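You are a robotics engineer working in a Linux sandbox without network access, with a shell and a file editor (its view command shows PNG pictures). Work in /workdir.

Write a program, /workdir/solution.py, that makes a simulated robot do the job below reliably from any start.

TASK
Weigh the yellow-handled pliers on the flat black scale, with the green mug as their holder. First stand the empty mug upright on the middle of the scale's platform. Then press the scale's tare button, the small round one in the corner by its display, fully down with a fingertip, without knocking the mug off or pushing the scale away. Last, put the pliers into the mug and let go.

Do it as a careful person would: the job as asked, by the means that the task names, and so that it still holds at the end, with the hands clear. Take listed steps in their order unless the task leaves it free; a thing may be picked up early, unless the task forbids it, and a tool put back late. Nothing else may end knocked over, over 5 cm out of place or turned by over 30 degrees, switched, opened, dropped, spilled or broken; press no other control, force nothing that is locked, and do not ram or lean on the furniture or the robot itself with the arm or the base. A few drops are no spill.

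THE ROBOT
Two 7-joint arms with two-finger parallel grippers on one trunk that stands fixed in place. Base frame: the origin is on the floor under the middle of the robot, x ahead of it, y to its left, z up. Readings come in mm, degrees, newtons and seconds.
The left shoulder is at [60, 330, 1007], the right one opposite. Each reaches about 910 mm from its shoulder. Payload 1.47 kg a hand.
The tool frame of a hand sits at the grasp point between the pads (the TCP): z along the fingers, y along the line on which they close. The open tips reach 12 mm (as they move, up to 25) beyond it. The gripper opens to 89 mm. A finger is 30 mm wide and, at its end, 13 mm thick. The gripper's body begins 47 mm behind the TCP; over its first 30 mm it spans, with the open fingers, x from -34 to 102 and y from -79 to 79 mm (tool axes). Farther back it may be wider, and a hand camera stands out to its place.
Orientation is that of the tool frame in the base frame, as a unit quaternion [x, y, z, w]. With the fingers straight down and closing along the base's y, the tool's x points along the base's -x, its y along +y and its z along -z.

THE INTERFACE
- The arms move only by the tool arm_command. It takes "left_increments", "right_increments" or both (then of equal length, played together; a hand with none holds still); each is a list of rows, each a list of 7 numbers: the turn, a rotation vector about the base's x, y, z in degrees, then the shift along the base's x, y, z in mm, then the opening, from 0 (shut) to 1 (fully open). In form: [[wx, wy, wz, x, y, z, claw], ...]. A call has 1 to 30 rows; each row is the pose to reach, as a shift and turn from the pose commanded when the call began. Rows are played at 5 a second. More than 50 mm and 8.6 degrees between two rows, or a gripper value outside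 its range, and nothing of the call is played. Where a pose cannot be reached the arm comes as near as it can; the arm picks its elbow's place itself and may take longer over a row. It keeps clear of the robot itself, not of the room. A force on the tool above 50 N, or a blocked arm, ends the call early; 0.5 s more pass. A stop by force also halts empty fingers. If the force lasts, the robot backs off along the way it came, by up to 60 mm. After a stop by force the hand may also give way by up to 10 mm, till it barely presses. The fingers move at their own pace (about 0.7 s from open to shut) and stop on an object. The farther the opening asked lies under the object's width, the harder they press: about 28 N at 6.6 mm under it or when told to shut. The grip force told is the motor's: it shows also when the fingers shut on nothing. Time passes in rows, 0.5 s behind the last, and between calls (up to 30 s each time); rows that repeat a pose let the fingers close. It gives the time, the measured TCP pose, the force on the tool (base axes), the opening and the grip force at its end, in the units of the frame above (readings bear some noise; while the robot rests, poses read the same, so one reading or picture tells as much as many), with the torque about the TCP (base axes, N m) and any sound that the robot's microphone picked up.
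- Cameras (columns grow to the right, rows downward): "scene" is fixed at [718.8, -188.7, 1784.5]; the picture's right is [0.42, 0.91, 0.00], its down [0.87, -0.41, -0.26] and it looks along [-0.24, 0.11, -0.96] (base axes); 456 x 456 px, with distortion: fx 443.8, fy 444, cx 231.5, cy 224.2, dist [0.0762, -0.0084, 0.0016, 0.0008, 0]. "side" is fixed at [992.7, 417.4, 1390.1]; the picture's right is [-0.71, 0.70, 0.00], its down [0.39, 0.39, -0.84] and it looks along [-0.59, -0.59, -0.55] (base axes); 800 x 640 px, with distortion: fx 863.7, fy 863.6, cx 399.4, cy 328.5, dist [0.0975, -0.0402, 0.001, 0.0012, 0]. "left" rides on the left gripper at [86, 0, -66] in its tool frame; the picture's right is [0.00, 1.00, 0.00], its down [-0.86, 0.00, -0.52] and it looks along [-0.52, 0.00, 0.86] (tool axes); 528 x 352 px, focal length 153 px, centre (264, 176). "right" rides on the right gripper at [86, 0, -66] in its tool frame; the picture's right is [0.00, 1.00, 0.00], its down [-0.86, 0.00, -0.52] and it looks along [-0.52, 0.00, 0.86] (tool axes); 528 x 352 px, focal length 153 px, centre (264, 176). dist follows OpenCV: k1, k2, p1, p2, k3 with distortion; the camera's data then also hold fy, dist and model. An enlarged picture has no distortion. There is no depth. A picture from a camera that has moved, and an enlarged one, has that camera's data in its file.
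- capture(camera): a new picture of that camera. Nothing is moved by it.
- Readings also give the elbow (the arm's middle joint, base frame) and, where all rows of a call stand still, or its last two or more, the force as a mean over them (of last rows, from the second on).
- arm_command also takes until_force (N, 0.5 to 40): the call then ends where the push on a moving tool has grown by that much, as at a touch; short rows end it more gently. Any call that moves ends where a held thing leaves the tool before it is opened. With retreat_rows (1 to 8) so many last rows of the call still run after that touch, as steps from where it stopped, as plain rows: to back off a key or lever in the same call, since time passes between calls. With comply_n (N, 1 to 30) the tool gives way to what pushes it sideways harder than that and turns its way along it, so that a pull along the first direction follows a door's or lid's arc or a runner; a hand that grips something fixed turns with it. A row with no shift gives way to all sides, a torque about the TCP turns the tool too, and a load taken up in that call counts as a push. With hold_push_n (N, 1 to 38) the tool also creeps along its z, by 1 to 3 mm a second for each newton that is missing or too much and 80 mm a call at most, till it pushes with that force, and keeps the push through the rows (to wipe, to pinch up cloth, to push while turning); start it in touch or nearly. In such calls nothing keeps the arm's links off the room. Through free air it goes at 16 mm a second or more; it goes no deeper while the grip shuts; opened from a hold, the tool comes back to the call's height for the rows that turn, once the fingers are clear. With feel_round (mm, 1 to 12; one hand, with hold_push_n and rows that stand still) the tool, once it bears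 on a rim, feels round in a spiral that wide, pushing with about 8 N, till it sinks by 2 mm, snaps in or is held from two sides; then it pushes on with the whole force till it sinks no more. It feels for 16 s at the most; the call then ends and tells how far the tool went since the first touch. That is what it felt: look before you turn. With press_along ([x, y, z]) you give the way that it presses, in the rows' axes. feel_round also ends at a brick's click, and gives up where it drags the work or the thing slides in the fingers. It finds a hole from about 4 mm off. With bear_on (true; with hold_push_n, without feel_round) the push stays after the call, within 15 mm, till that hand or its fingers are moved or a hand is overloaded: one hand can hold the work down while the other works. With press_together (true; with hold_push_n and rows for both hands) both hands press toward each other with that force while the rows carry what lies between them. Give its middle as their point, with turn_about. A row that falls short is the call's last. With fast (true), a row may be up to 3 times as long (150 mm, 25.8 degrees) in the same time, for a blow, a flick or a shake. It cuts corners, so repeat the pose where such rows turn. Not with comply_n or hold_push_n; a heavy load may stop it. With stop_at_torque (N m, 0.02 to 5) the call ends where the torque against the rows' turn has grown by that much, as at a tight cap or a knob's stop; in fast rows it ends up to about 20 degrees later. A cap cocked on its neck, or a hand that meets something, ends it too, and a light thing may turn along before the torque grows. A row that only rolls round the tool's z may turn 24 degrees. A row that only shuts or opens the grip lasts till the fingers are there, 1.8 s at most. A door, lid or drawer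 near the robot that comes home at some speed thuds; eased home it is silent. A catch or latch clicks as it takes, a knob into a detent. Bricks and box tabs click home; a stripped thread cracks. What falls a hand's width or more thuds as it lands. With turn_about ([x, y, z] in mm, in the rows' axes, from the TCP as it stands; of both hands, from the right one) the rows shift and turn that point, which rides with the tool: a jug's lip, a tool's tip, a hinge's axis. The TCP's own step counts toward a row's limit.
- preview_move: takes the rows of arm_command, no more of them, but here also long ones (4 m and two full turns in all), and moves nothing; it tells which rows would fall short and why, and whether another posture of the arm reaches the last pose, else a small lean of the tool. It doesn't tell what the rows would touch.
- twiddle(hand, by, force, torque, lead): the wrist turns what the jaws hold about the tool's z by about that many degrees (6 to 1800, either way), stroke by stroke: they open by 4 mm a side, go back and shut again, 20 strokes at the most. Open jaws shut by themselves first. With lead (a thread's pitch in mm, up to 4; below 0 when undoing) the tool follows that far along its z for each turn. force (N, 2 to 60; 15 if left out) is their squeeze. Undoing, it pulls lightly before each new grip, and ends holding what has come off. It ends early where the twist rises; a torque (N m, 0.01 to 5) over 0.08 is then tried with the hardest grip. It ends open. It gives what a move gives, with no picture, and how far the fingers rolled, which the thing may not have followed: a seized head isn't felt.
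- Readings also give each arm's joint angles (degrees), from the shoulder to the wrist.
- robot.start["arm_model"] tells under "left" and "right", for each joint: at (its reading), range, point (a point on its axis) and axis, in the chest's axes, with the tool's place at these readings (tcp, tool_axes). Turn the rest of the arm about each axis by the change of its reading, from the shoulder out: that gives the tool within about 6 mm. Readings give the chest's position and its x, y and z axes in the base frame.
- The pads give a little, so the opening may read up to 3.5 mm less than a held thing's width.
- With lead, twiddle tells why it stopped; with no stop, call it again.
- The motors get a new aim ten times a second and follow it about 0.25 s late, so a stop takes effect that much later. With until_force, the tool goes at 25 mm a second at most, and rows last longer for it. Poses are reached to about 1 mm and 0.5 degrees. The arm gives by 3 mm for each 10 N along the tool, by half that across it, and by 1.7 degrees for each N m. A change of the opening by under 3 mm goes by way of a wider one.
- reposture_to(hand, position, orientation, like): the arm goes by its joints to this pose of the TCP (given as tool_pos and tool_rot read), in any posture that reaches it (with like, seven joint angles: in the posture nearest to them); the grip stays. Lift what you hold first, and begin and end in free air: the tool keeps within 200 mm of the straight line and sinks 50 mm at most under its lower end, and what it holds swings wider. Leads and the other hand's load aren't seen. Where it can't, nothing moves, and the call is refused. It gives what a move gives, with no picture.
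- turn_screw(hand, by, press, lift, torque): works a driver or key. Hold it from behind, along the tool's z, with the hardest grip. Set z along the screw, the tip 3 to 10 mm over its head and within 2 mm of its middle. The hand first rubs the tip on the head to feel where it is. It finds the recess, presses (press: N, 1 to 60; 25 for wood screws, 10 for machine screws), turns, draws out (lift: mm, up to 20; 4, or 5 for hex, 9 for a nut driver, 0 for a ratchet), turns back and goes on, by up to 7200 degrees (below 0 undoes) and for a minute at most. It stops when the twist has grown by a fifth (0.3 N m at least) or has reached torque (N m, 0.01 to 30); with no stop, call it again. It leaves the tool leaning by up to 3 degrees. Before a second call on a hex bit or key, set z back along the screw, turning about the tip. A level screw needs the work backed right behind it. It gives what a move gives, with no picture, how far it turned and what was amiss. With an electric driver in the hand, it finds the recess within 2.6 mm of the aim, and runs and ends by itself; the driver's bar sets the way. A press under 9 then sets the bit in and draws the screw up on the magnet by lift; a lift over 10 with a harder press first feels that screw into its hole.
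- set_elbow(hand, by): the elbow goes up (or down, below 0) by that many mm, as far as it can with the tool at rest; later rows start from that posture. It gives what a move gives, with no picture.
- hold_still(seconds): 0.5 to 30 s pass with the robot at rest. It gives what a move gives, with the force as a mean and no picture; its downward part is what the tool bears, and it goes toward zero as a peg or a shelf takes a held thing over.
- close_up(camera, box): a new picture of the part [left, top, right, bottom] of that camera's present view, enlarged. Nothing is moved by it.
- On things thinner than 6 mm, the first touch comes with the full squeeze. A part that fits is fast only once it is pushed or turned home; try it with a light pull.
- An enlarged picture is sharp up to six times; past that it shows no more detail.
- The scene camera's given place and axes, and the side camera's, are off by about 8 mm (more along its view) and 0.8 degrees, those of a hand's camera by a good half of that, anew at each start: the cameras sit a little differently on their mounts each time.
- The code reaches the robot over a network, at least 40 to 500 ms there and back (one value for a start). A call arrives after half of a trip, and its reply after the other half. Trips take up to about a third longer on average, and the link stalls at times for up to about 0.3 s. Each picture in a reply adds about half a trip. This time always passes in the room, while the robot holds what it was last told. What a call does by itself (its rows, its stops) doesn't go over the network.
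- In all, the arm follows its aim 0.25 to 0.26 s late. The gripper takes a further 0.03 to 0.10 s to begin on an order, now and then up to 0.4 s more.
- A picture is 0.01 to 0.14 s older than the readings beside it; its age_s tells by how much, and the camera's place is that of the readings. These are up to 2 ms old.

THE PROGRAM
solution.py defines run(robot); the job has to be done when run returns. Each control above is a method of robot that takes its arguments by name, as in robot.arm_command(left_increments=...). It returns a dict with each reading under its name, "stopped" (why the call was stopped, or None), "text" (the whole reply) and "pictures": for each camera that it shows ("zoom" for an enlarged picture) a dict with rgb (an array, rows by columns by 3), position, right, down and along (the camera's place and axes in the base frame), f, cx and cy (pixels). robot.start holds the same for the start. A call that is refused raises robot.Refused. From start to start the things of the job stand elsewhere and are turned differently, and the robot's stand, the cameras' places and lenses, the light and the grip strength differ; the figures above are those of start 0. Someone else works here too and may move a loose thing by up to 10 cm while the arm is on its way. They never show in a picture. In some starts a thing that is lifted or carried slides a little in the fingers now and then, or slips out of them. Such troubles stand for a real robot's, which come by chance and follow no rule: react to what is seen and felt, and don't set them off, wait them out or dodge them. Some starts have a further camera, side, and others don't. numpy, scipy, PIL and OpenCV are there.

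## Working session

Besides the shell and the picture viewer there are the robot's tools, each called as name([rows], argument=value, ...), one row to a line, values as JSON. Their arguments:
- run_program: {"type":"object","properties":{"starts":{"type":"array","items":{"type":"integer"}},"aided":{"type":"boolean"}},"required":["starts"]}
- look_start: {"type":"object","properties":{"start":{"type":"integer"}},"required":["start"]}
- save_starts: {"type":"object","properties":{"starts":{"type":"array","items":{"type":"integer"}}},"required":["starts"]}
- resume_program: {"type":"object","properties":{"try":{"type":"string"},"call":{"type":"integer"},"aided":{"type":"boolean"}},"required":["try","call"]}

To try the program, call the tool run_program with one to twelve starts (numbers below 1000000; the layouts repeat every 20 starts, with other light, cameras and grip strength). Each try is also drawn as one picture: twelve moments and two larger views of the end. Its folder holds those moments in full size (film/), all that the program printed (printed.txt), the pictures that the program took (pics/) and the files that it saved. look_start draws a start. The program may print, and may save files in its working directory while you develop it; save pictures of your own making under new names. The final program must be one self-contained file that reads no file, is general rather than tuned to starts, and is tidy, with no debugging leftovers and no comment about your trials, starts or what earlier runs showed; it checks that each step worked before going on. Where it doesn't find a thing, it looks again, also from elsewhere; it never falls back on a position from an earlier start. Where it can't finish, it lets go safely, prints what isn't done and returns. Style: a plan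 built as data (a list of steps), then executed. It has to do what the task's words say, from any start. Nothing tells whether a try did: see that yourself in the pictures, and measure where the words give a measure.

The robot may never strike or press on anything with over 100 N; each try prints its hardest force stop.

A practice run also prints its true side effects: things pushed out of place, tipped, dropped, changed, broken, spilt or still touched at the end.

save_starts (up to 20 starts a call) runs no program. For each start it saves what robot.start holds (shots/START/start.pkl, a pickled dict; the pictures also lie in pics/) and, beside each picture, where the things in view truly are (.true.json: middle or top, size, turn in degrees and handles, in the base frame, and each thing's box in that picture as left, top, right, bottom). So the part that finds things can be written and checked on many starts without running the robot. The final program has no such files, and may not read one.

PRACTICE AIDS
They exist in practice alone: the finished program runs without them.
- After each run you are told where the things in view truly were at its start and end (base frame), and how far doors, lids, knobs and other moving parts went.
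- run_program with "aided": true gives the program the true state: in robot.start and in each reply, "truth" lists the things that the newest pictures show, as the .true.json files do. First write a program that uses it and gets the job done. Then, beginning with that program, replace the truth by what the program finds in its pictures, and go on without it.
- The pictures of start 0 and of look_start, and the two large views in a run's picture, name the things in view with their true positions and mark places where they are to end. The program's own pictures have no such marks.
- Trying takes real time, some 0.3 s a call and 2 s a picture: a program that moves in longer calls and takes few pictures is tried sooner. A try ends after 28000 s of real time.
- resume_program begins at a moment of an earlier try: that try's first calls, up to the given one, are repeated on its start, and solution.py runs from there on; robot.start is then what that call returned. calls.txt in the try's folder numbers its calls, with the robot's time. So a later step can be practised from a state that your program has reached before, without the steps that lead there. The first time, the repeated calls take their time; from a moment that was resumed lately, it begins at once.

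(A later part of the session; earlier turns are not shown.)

View /workdir/dev/t.png

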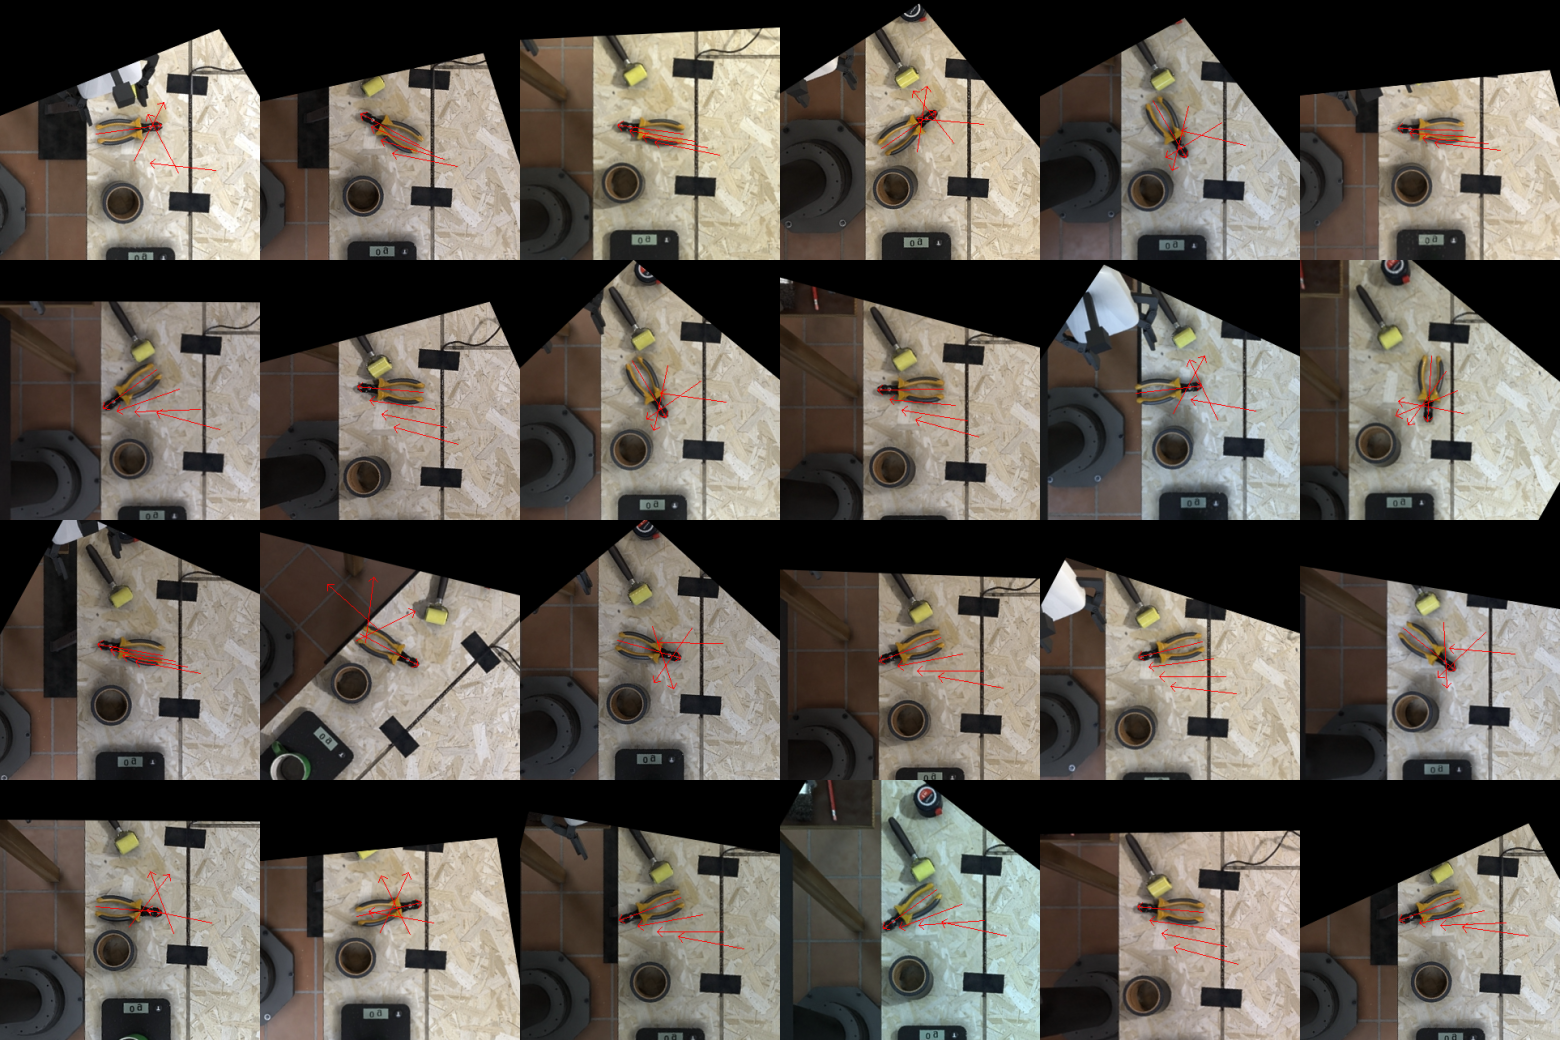

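```bash
cd /workdir && wc -l src/*.py && cat build.sh && cat src/a_head.py src/e_plan.py
```

```text
   60 src/a_head.py
  127 src/b_view.py
  315 src/c_shapes.py
  181 src/d_robot.py
  190 src/e_plan.py
  426 src/f_job.py
 1299 total
#!/bin/sh
cd /workdir; cat src/[a-z]_*.py > solution.py
[ -n "$1" ] && cat dev/hook.py >> solution.py
[ "$1" = sab ] && cat dev/sab.py >> solution.py
python3 -m py_compile solution.py && wc -l solution.py
"""Weigh the pliers: mug onto the scale, press tare, pliers into the mug.

The cameras are adjusted to each other on the bench's grain, and things are found by fitting their outlines
to the pictures. PLAN, near the end of the file, lists the steps, each with the check of its goal.

Lengths are in mm, angles in degrees and forces in N, in the robot's base frame.
"""
import itertools
from contextlib import suppress
from dataclasses import dataclass, replace
from functools import cached_property

import cv2
import numpy as np
from scipy.optimize import least_squares
from scipy.spatial.transform import Rotation


class Trouble(Exception):
    """An attempt at a step went wrong; the step may be tried again."""


# ---------------------------------------------------------------- geometry

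UP = np.array([0.0, 0.0, 1.0])


def sin(angle):
    return np.sin(np.radians(angle))


def cos(angle):
    return np.cos(np.radians(angle))


def heading(angle):
    """The level unit vector (or vectors) at this bearing."""
    return np.stack([cos(angle), sin(angle), np.zeros(np.shape(angle))], -1)


def bearing(vector):
    return np.degrees(np.arctan2(vector[1], vector[0]))


def wrap(angle, about=0.0):
    """The same direction, within half a turn of `about`."""
    return (angle - about + 180) % 360 - 180 + about


def level_distance(a, b):
    return np.hypot(a[0] - b[0], a[1] - b[1])


def unit(vectors):
    return vectors / (np.linalg.norm(vectors, axis=-1, keepdims=True) + 1e-9)


def turn(rotation_vector):
    return Rotation.from_rotvec(rotation_vector, degrees=True).as_matrix()



# ---------------------------------------------------------------- choosing how to hold things

FINGER_BOX = np.array([[-15, 37, -47], [15, 79, 16]])
PALM_BOX = np.array([[-34, 0, -200], [102, 90, -47]])
UPRIGHT_PITCH = 78.0


def clearance(points, pose, *boxes):
    """The least distance from the points to these parts of the hand."""
    local = (points - pose[:3]) @ tool_axes(*pose[3:])
    local[:, 1] = np.abs(local[:, 1])
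    return min(np.linalg.norm(local - np.clip(local, *box), axis=1).min() for box in boxes)


def in_hand(thing, pose):
    """The thing's pose in the tool's frame."""
    axes = tool_axes(*pose[3:])
    return replace(thing, origin=(thing.origin - pose[:3]) @ axes, axes=axes.T @ thing.axes)


def carried(held, pose):
    """Where a held thing is with the hand at this pose."""
    axes = tool_axes(*pose[3:])
    return replace(held, origin=pose[:3] + axes @ held.origin, axes=axes @ held.axes)


def bringing(held, point, target, yaw, pitch):
    """The pose that brings this point of a held thing to the target."""
    return np.r_[target - tool_axes(yaw, pitch) @ held.point(point), yaw, pitch]


def best_of(options, what):
    options = list(options)
    if not options:
        raise Trouble(f"the arms have no way to {what}")
    return max(options, key=lambda option: option[0])[1:]


def mug_grasps(arms, mug):
    """Rated ways to hold the mug across its body, clear of its handle: (rating, arm, pose)."""
    rim, handle = mug.point(MUG.RIMS[0][::3, :3]), mug.point(MUG.HANDLE[:, :3])
    for arm, swing in itertools.product(arms, range(-90, 91, 5)):
        yaw = arm.radial(mug.origin) + swing
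        if abs(heading(yaw + 90) @ mug.axes[:, 2]) > sin(10):
            continue
        for pitch, depth, short in itertools.product(range(0, 71, 5), (8, 13, 18, 24), (0, 4, 8, 11)):
            pose = np.r_[mug.point((0, 0, -depth)) - short * heading(yaw), yaw, pitch]
            slack = arm.slack(pose)
            if slack > 0 and clearance(rim, pose, PALM_BOX) > 5:
                room = clearance(handle, pose, FINGER_BOX, PALM_BOX) - 7
                if room > 3:
                    yield (min(room, 15) + 0.4 * min(slack, 40) + 0.6 * min(depth, 20) - 0.12 * short ** 2
                           - 0.05 * pitch - 0.03 * abs(swing)), arm, pose


def mug_placings(arm, held, scale):
    """Rated poses that stand the held mug on the platform, its handle away from the button: (rating, pose)."""
    platform = scale.point(SCALE.PLATFORM)
    pitch = np.degrees(np.arctan2(held.axes[0, 2], -held.axes[2, 2]))
    for swing in range(-80, 81, 5):
        pose = bringing(held, (0, 0, -MUG.HEIGHT), platform, arm.radial(platform) + swing, pitch)
        apart = abs(wrap(carried(held, pose).yaw - bearing(scale.point(SCALE.BUTTON) - platform)))
        if apart > 50 and arm.slack(pose) > 5:
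            yield 0.5 * min(arm.slack(pose), 40) - 0.1 * abs(swing) - 0.05 * abs(pose[3] - arm.aim[3]), pose


def over_button(arm, scale, mug, height):
    """The pose with the shut fingertips this far over the button, the hand's camera away from the mug."""
    button = scale.point(SCALE.BUTTON)
    return np.r_[button + (fingertip(0) + height) * UP, wrap(bearing(button - mug.origin), arm.radial(button)), 0]


def pressing_arms(arms, scale, mug):
    """The arms, rated by how easily they reach the button: (rating, arm)."""
    for arm in arms:
        pose = over_button(arm, scale, mug, 110)
        yield min(arm.slack(pose), 100) - 0.1 * abs(pose[3] - arm.radial(pose)), arm


def over_mug(held, mug, yaw):
    """The pose that holds the pliers nose down over the mug's mouth."""
    lean = np.degrees(np.arctan2(held.axes[2, 0], held.axes[0, 0]))
    return bringing(held, (PLIERS.GUARDS, 0, 0), mug.origin + 88 * UP, yaw, UPRIGHT_PITCH + lean)


def insertions(arm, mug):
    """Rated yaws from which this arm can hold the pliers upright over the mug: (rating, yaw)."""
    for swing in range(-90, 91, 10):
        pose = np.r_[mug.origin + 90 * UP, arm.radial(mug.origin) + swing, UPRIGHT_PITCH]
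        if arm.slack(pose) > 10:
            yield 0.3 * min(arm.slack(pose), 80) - 0.3 * abs(swing), pose[3]


class Clutter:
    """A map of the bench around the pliers: near 1 where the views agree that something else is there."""

    REACH, STEP = 320, 4

    def __init__(self, views, pliers):
        grid = level_grid(pliers.middle, self.REACH, self.STEP)
        self.corner, self.map = grid[0, 0], 0
        for height in (0, 20, 40):
            odd, seen = np.sum([self.oddities(view, grid + height * UP, pliers) for view in views], axis=0) + 1e-6
            self.map += (odd / seen) ** 3 / 3

    @staticmethod
    def oddities(view, points, pliers):
        """How unlike both bench and pliers the view is at these points, and which of them it shows at all."""
        bench = brighter_half(view.sample(level_grid(pliers.middle, 150, 5))[0])
        outline = cv2.convexHull(view.project(pliers.edges(view)[0]).astype(np.int32))
        mask = cv2.fillConvexPoly(np.zeros(view.rgb.shape[:2], np.uint8), outline, 1)
        masked = cv2.remap(mask, view.project(points).astype(np.float32), None, cv2.INTER_NEAREST) > 0
        values, inside = view.sample(points)
        odd = np.clip(np.linalg.norm((values - bench) / [0.45, 0.125, 0.2], axis=-1) - 1, 0, 1)
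        return odd * (inside & ~masked), inside

    def at(self, points):
        """The mean of the map under these points."""
        cells = np.rint((np.reshape(points, (-1, 3)) - self.corner) / self.STEP).astype(int).clip(0, len(self.map) - 1)
        return self.map[cells[:, 1], cells[:, 0]].mean()


def pliers_width(gape, along):
    """The pliers' width where fingers at this distance from the pivot meet them."""
    outline = PLIERS.edges(UP, gape)
    return 2 * outline[np.abs(outline[:, 0] - along) < 15, 1].max()


def room_beside(mug, pose):
    """How far the hand at this pose keeps from the mug."""
    return clearance(mug.point(np.vstack([*MUG.RIMS, MUG.HANDLE])[:, :3]), pose, FINGER_BOX, PALM_BOX)


def pliers_grasps(arms, pliers, places, mug, clutter):
    """Rated ways to grip the pliers across, camera toward the handles' ends: (rating, arm, pose, gap)."""
    for arm, along, lean in itertools.product(arms, places, (0, 15, -15, -30)):
        width = pliers_width(pliers.gape, along)
        gap = min(width + 12, FULL_GAP)
        height = fingertip(pliers_width(0, along) - 4) * cos(lean) + 15 * abs(sin(lean)) + 3 - PLIERS.HALF_THICKNESS
        pitch = lean + np.degrees(np.arcsin(pliers.axes[2, 0]))
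        pose = np.r_[pliers.point((along - height * np.tan(np.radians(lean)), 0, height)),
                     wrap(pliers.yaw, arm.radial(pliers.origin)), pitch]
        slack = min(arm.slack(pose), arm.slack(backed(pose, 110)))
        ratings = [rating for rating, _ in insertions(arm, mug)]
        if ratings and slack > 3 and room_beside(mug, pose) > 10 and gap > width + 6 and pitch > -35:
            footprints = pliers.point([(along + x, side * (gap / 2 + y), 0) for x in range(-18, 19, 4)
                                       for y in range(2, 27, 4) for side in (1, -1)])
            yield (max(ratings) + 0.3 * min(slack, 40) - 3 * places.index(along) - 0.5 * abs(lean)
                   - 60 * np.sqrt(clutter.at(footprints))), arm, pose, gap


def pliers_pushes(arms, pliers, mug, clutter):
    """Rated ways to push a raised handle over the lower one with the shut fingers: (rating, arm, pose, shift)."""
    for arm, along, side in itertools.product(arms, PLIERS.HOLDS, (90, -90)):
        half, way = pliers_width(pliers.gape, along) / 2 - 8, heading(pliers.yaw + side)
        lower, upper = sorted(pliers.point([(along, half, 0), (along, -half, 0)]), key=lambda point: point[2])
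        pose = np.r_[upper - 35 * way + (fingertip(0) - 8) * UP, wrap(pliers.yaw, arm.radial(upper)), 0]
        shift = ((lower - upper) @ way + 60) * way
        ends = backed(pose, 60), pose, shifted(pose, shift)
        slack = min(map(arm.slack, ends))
        if (abs(pliers.axes[2, 1]) > sin(18) and shift @ way > 48 and slack > 3
                and min(room_beside(mug, end) for end in ends) > 10):
            yield (0.05 * min(slack, 60) - PLIERS.HOLDS.index(along) - 100 * clutter.at(level_grid(pose[:3], 20, 4))
                   - 100 * clutter.at(level_grid(pliers.middle + shift, 60, 8))), arm, pose, shift


def pliers_slides(arms, pliers, clutter):
    """Rated shifts that make room around the pliers and bring them within easy reach: (rating, shift)."""
    for length, angle in itertools.product((0, 25, 50, 80), range(0, 360, 30)):
        moved = replace(pliers, origin=pliers.origin + length * heading(angle))
        slack = max(arm.slack(np.r_[moved.point((PLIERS.HOLDS[0], 0, 0)), 0, 0]) for arm in arms)
        yield (min(0.4 * slack, 0.1 * slack, 6) - 0.03 * length - 100 * clutter.at(moved.point(PLIERS.ROOM)),
               moved.origin - pliers.origin)


def turning_places(arm, held, mug, clutter):
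    """Rated poses beside the mug to turn the pliers upright at, with free bench there and on the way: (rating, pose).

    The hand faces away from its shoulder there, so that the wrist only has to bend.
    """
    for radius, aside in itertools.product(range(230, 471, 30), range(-40, 41, 8)):
        spot = mug.origin + radius * heading(bearing(arm.position - mug.origin) + aside)
        pose = np.r_[spot[:2], arm.aim[2], arm.radial(spot), arm.aim[4]]
        slack = min(arm.slack(pose), arm.slack(np.r_[pose[:4], UPRIGHT_PITCH]))
        if slack > 10:
            way = [carried(held, passed).point(PLIERS.ROOM) for passed in np.linspace(arm.aim, pose, 6)]
            yield (0.05 * min(slack, 60) - 0.01 * radius - 100 * clutter.at(way)
                   - 50 * clutter.at(level_grid(spot, 140, 8))), pose
```

```bash
cd /workdir && cat src/f_job.py
```

```text
# ---------------------------------------------------------------- what is known of the job

class Job:
    """The bench, the things as they were last seen, the newest pictures, and the arm that is at work."""

    SEARCH_REACH = 480
    FREE_HEIGHT = 235
    DOUBT_OF_LEAN, TRUST_IN_LAST = 0.11, 0.03

    def __init__(self, robot):
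        self.rig = Rig(robot)
        self.centre = None
        self.misfit = np.inf
        self.things = {}
        self.views = []
        self.clutter = None
        self.arm = None
        self.held = None
        self.grasps_tried = []
        self.tared = False

    def stations(self, arm):
        """Poses from which this hand overlooks the bench; the last is where it waits."""
        inward, outward = (arm.radial(self.centre) + arm.side * aside for aside in (12, 35))
        near = np.r_[(arm.shoulder + 520 * heading(inward))[:2], self.centre[2] + self.FREE_HEIGHT]
        away = np.r_[(arm.shoulder + 420 * heading(outward))[:2], near[2] + 80]
        return [np.r_[near, inward - arm.side * 100, 0], np.r_[near, inward, 45],
                np.r_[away, wrap(bearing(self.centre - away), outward), 52]]

    def hover(self, pose):
        """The nearest pose above this one that is clear of all on the bench and within the arm's reach."""
        pose = at_height(pose, max(pose[2], self.centre[2] + self.FREE_HEIGHT))
        options = [shifted(pose, shift * heading(self.arm.radial(pose))) for shift in range(-200, 101, 10)]
        return max(options, key=lambda option: 10 * min(self.arm.slack(option), 15) - level_distance(option, pose))

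    def look_at(self, thing, cameras, margin=25):
        self.views = [self.rig.look(camera, thing.middle, thing.shape.size + margin) for camera in cameras]

    def surfaces(self, thing):
        """The heights on which a thing may rest about this place; one view alone can't tell them apart."""
        scale = self.things.get(SCALE)
        if len(self.views) == 1 or thing.shape is SCALE or not scale:
            return [thing.bottom]
        return [self.centre[2]] + [scale.origin[2]] * int(level_distance(thing.origin, scale.origin) < 250)

    def recognise(self, thing, reach=25):
        """The thing as the newest pictures show it, within reach of this pose; None if it isn't there."""
        shape, place, kept = thing.shape, thing.origin[:2], refine(thing, self.views)
        fits = [find_resting(shape, self.views, np.r_[place, height], reach) for height in self.surfaces(thing)]
        if len(self.views) == len(CAMERAS):
            fits += [find_resting(shape, self.views, np.r_[place, self.centre[2]], reach + 20, lean)
                     for lean in shape.leans]
        fits = [kept] + [replace(fit, support=fit.support - self.DOUBT_OF_LEAN * (fit.tilt > 0.1)) for fit in fits]
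        seen = max(fits, key=lambda fit: fit.support + self.TRUST_IN_LAST * (fit is kept))
        if seen.support < shape.enough:
            return None
        self.things[shape] = seen
        return seen

    def sight(self, thing, cameras=CAMERAS, reach=25):
        """Take new pictures of this place and recognise the thing in them."""
        self.look_at(thing, cameras, reach)
        return self.recognise(thing, reach)

    def sight_on_bench(self, shape):
        """Search all that the cameras overlook from where they are."""
        guesses = resting_guesses(shape, self.centre, coarseness=2)
        places = [place for camera in CAMERAS for place in
                  search(guesses, self.rig.look(camera, self.centre, self.SEARCH_REACH), self.SEARCH_REACH, 5)]
        places.sort(key=lambda place: -place.support)
        return next(filter(None, (self.sight(place, reach=50) for place in places[:4])), None)

    def find(self, shape):
        """Look for a thing where it was, then all over the bench, then from other places."""
        seen = shape in self.things and self.sight(self.things[shape]) or self.sight_on_bench(shape)
        for arm in self.rig.arms.values():
            for station in self.stations(arm) if not seen else ():
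                arm.swing(station)
                seen = seen or self.sight_on_bench(shape)
        if not seen:
            self.things.pop(shape, None)
            raise Trouble(f"can't find the {shape.name}")
        return seen

    def confirm(self, thing, cameras, leeway=8):
        """The thing as it is now, which must be within `leeway` of this pose."""
        seen = self.sight(thing, cameras) or self.sight(thing, cameras, reach=120)
        if not seen or seen.distance(thing) > leeway:
            raise Trouble(f"the {thing.shape.name} can't be seen at the expected place")
        return seen

    def tried_on(self, thing):
        """The grasps that were tried in vain on the thing as it lies now."""
        return [pose for earlier, pose in self.grasps_tried if earlier.distance(thing) < 4]

    def choose_grasp(self, thing, options):
        """The best of the rated grasps, now noted as tried; those tried in vain before rate lower."""
        tried = self.tried_on(thing)
        choice = best_of([(rating - 20 * sum(np.linalg.norm(pose - other) < 10 for other in tried), arm, pose, *rest)
                          for rating, arm, pose, *rest in options], f"grip the {thing.shape.name}")
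        self.grasps_tried.append((thing, choice[1]))
        return choice

    def approach(self, thing, pose, distances):
        """Close in on a grasp in stages, following the thing with the hand's camera."""
        arm = self.arm
        arm.swing(self.hover(backed(pose, distances[0])))
        arm.go(backed(pose, distances[0]))
        for distance in distances[1:]:
            shift = self.confirm(thing, [arm.name]).middle - thing.middle
            arm.go(backed(shifted(pose, shift), distance), pace=8, guard=5)
        self.confirm(thing, [arm.name])

    def lift(self, shape, gap, height):
        """Grip, lift to this height and make sure that the thing came along."""
        self.arm.grip(gap)
        self.held = in_hand(replace(self.things[shape], gape=0.0), self.arm.pose)
        self.arm.go(at_height(self.arm.aim, height), pace=8)
        self.check_load()

    def check_load(self):
        """The fingers must press on something, and its weight must pull on the hand."""
        if not self.arm.is_gripping or self.arm.push() > -1:
            raise Trouble(f"the hand doesn't hold the {self.held.shape.name}")

    def check_seat(self):
        """See how the held thing sits in the fingers now."""
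        self.check_load()
        thing = carried(self.held, self.arm.pose)
        self.look_at(thing, self.rig.arms)
        seen = refine(thing, self.views, FREE, reaches=(12, 9, 6, 4, 3, 2.5, 2.5))
        if seen.support < thing.shape.enough:
            raise Trouble(f"can't see how the hand holds the {thing.shape.name}")
        self.held = in_hand(seen, self.arm.pose)

    def let_go(self):
        self.arm.grip(FULL_GAP)
        self.things.pop(self.held.shape, None)
        self.held = None

    def clear_hand(self):
        """Set down what the working hand still holds, and take the hand up and out of the way."""
        arm = self.arm
        if not arm:
            return
        if self.held and arm.is_gripping:
            for pose in list(arm.way_back):
                arm.move(pose, pace=15, guard=8)
        if self.held:
            self.let_go()
        if arm.position[2] < self.centre[2] + self.FREE_HEIGHT - 10:
            arm.move(backed(arm.aim, 70), pace=15)
            arm.move(self.hover(arm.aim))
        if arm.opening < 1:
            arm.grip(FULL_GAP)
        arm.swing(self.stations(arm)[-1])
        self.arm = None


# ---------------------------------------------------------------- the steps

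OVER_PLATFORM = 30.0
ON_MIDDLE, NEAR_MIDDLE = 8.0, 16.0


def find_bench(job):
    """The bench's height, from its grain ahead of the hands; if it doesn't show, they look farther out."""
    arms = job.rig.arms.values()
    hands, shoulders = np.mean([(arm.position, arm.shoulder) for arm in arms], axis=0)
    ahead = np.r_[(hands + 250 * heading(bearing(hands)))[:2], shoulders[2] - 250]
    for _ in range(3):
        pairs = match_texture([job.rig.capture(camera) for camera in CAMERAS], ahead, 450)
        if pairs:
            job.centre = np.r_[ahead[:2], commonest_height(pairs, ahead[2] + np.arange(-250, 250, 5))]
            return
        for arm in arms:
            arm.go(arm.aim + [0, 0, 0, 0, 15])
    raise Trouble("can't make out the bench")


def calibrate(job):
    """Look at the bench from several sides and adjust the cameras until they agree."""
    views = []
    for arm in job.rig.arms.values():
        views.append(job.rig.look(arm.name, job.centre, 250))
        for station in job.stations(arm):
            arm.swing(station)
            views.append(job.rig.look(arm.name, job.centre, 220))
    views.append(job.rig.look("scene", job.centre, 280))
    pairs = match_texture(views, job.centre, 350)
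    if {view.camera for pair in pairs for view in pair[::2]} != set(CAMERAS):
        raise Trouble("the cameras share too little of the bench")
    job.rig.errors, job.centre[2], job.misfit = adjust_cameras(pairs, job.centre[2])


def cameras_agree(job):
    return job.misfit < 1.5


def off_middle(mug, scale):
    """How far the mug's foot is from the middle of the platform."""
    return np.linalg.norm(scale.local(mug.point((0, 0, -MUG.HEIGHT))) - SCALE.PLATFORM)


def pick_mug(job):
    """Grip the empty mug and lift it just high enough to pass over the scale; a tare before this is void."""
    scale = job.things.get(SCALE) or job.find(SCALE)
    mug = job.find(MUG)
    if handles_stick_out(mug, job.views):
        raise Trouble("the pliers are in the mug")
    job.tared = False
    job.arm, pose = job.choose_grasp(mug, mug_grasps(job.rig.arms.values(), mug))
    job.approach(mug, pose, distances=(110, 70, 35, 0))
    job.lift(MUG, 45, pose[2] + scale.origin[2] + OVER_PLATFORM - mug.bottom)


def over_platform(job):
    """The pose that holds the mug just over the middle of the platform."""
    pose, = best_of(mug_placings(job.arm, job.held, job.things[SCALE]), "stand the mug on the scale")
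    return shifted(pose, OVER_PLATFORM * UP)


def carry_mug(job):
    """Bring it over the platform, seeing before and after how it sits in the fingers."""
    arm, gripped = job.arm, job.held
    job.check_seat()
    if job.held.distance(gripped) > 12:
        raise Trouble("the mug slid in the fingers")
    for _ in range(3):
        pose = over_platform(job)
        arm.go(at_height(arm.aim, pose[2]), pace=8)
        arm.go(pose, pace=20)
        arm.way_back = [shifted(pose, -(OVER_PLATFORM + 12) * UP)]
        job.check_seat()
        job.confirm(job.things[SCALE], CAMERAS, leeway=150)
        if arm.is_at(over_platform(job)):
            return
    raise Trouble("the mug doesn't get over the platform")


def place_mug(job):
    """Lower it, slowly at the end, until the platform is felt to take it."""
    arm = job.arm
    pose = bringing(job.held, (0, 0, -MUG.HEIGHT), job.things[SCALE].point(SCALE.PLATFORM), *arm.aim[3:])
    for height, pace in ((8, 5), (-12, 1.5)):
        if not arm.move(shifted(pose, height * UP), pace, guard=4):
            job.let_go()
            return
    raise Trouble("the mug doesn't meet the platform")


def mug_stands(job):
    """It is seen upright on the middle of the platform."""
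    scale = job.find(SCALE)
    expected = job.things.get(MUG) or resting(MUG, scale.point(SCALE.PLATFORM))
    mug = job.recognise(expected) or job.find(MUG)
    return off_middle(mug, scale) < (NEAR_MIDDLE if job.tared else ON_MIDDLE) and mug.tilt < 5


def press_tare(job):
    """Push the button to its stop with the shut fingertips, then read the display."""
    scale, mug = job.things[SCALE], job.things[MUG]
    job.arm, = best_of(pressing_arms(job.rig.arms.values(), scale, mug), "press the button")
    arm = job.arm
    arm.swing(job.hover(over_button(arm, scale, mug, 0)))
    arm.grip(0)
    arm.go(over_button(arm, scale, mug, 110))
    for height in (50, 8):
        scale = job.confirm(scale, [arm.name])
        arm.go(over_button(arm, scale, mug, height), guard=6)
    arm.move(over_button(arm, scale, mug, -6), pace=1, guard=4)
    arm.command([[0, 0, 0, 0, 0, 0, arm.opening]] * 10, hold_push_n=10)
    pressed = arm.push() > 7 and arm.is_at(over_button(arm, scale, mug, -2))
    arm.go(over_button(arm, scale, mug, 110))
    arm.grip(FULL_GAP)
    scale = job.confirm(scale, [arm.name])
    job.tared = pressed and read_display(scale, job.views[0]) != "load"


def scale_is_tared(job):
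    return job.tared


def survey_pliers(job):
    """Find them, and map what is around them."""
    pliers = job.find(PLIERS)
    job.clutter = Clutter([job.rig.look(camera, pliers.middle, Clutter.REACH) for camera in CAMERAS], pliers)


def flatten_pliers(job):
    """While they stand on edge or have one handle up on something, push them over."""
    for _ in range(3):
        pliers = job.things[PLIERS]
        pushes = list(pliers_pushes(job.rig.arms.values(), pliers, job.things[MUG], job.clutter))
        if not pushes:
            return
        job.arm, pose, shift = job.choose_grasp(pliers, pushes)
        job.arm.grip(0)
        job.arm.swing(job.hover(pose))
        job.arm.go(backed(pose, 60))
        job.arm.go(pose, pace=8, guard=5)
        job.arm.move(shifted(pose, shift), pace=8, guard=5)
        job.clear_hand()
        survey_pliers(job)


def straddle_pliers(job, places):
    """Bring the fingers down on both sides of the pliers, at one of these places; the gap they then have."""
    pliers = job.things[PLIERS]
    grasps = pliers_grasps(job.rig.arms.values(), pliers, places, job.things[MUG], job.clutter)
    job.arm, pose, gap = job.choose_grasp(pliers, grasps)
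    job.arm.grip(gap)
    job.approach(pliers, pose, distances=(110, 65, 28, 0))
    return gap


def ready_pliers(job):
    """If they can't be held by their handles as they lie, squeeze them shut and slide them to a better place."""
    arms, pliers = job.rig.arms.values(), job.things[PLIERS]
    holds = pliers_grasps(arms, pliers, PLIERS.HOLDS, job.things[MUG], job.clutter)
    if pliers.gape > 9 or not any(holds) or job.tried_on(pliers):
        slide, = best_of(pliers_slides(arms, pliers, job.clutter), "slide the pliers")
        gap = straddle_pliers(job, PLIERS.SQUEEZES + PLIERS.HOLDS)
        job.arm.grip(0)
        job.arm.ease_off()
        job.arm.move(shifted(job.arm.aim, slide), pace=8, guard=8)
        job.arm.grip(gap)
        job.clear_hand()
        survey_pliers(job)


def pick_pliers(job):
    """Grip them across their handles and lift them."""
    straddle_pliers(job, PLIERS.HOLDS)
    job.lift(PLIERS, 30, job.arm.aim[2] + 75)


def carry_pliers(job):
    """Turn them nose down beside the mug, then bring them over it."""
    arm, mug = job.arm, job.things[MUG]
    yaw, = best_of(insertions(arm, mug), "reach over the mug")
    beside, = best_of(turning_places(arm, job.held, mug, job.clutter), "turn the pliers upright")
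    arm.go(beside, pace=20)
    arm.go(np.r_[beside[:2], over_mug(job.held, mug, beside[3])[2:]], pace=20)
    job.check_seat()
    over = over_mug(job.held, mug, yaw)
    arm.go(at_height(arm.aim, over[2]))
    arm.go(over, pace=20)


def lower_pliers(job):
    """Feel them down into the mug, and let go once their guards are past its rim and they sink no more."""
    arm = job.arm
    for _ in range(3):
        job.check_seat()
        mug = job.confirm(job.things[MUG], ["scene", job.rig.other(arm).name], leeway=NEAR_MIDDLE)
        if off_middle(mug, job.things[SCALE]) > NEAR_MIDDLE:
            raise Trouble("the mug has left the middle of the platform")
        over = over_mug(job.held, mug, arm.aim[3])
        arm.go(over)
        nose = carried(job.held, over).point((PLIERS.NOSE, 0, 0))
        bottom = shifted(over, (mug.origin[2] - MUG.DEPTH - nose[2]) * UP)
        arm.move(shifted(bottom, -5 * UP), pace=4.5, guard=4)
        if arm.position[2] < bottom[2] + 25:
            job.let_go()
            return
        arm.go(over)
    raise Trouble("the pliers don't go into the mug")


def pliers_are_in(job):
    """Their handles stick out of the mug, and the scale has taken their weight."""
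    scale, mug = job.things[SCALE], job.things[MUG]
    views = [job.rig.look(camera, mug.origin, 170) for camera in CAMERAS]
    return handles_stick_out(mug, views) and all(read_display(scale, view) != "zero" for view in views)


@dataclass
class Step:
    """A goal, the actions that lead to it, the check that it holds, and how often it may be tried."""

    goal: str
    actions: list
    check: object
    tries: int


PLAN = [
    Step("survey the bench", [find_bench, calibrate], cameras_agree, tries=2),
    Step("stand the mug on the middle of the platform", [pick_mug, carry_mug, place_mug], mug_stands, tries=8),
    Step("press the tare button", [press_tare], scale_is_tared, tries=4),
    Step("put the pliers into the mug",
         [survey_pliers, flatten_pliers, ready_pliers, pick_pliers, carry_pliers, lower_pliers], pliers_are_in,
         tries=10),
]


def attempt(job, goal, *actions):
    """Do the actions in turn; the last one's result, or None after trouble."""
    try:
        return [action(job) for action in actions][-1]
    except (Trouble, np.linalg.LinAlgError, cv2.error) as trouble:
        print(f"{goal}: {trouble}")
        return None


def first_undone(job, count):
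    """The first of the plan's first `count` steps whose goal doesn't hold, else the one after them."""
    for index, step in enumerate(PLAN[:count]):
        if not attempt(job, step.goal, step.check):
            return index
    return count


def run(robot):
    """Take the steps in their order; after each, go back to the first whose goal doesn't hold."""
    job, index = Job(robot), 0
    tries_left = [step.tries for step in PLAN]
    while index < len(PLAN) and tries_left[index]:
        tries_left[index] -= 1
        attempt(job, PLAN[index].goal, *PLAN[index].actions)
        attempt(job, "clear the hands", Job.clear_hand)
        index = first_undone(job, index + 1)
    print("Not done: " + "; ".join(step.goal for step in PLAN[index:]) if PLAN[index:] else "Done.")
```

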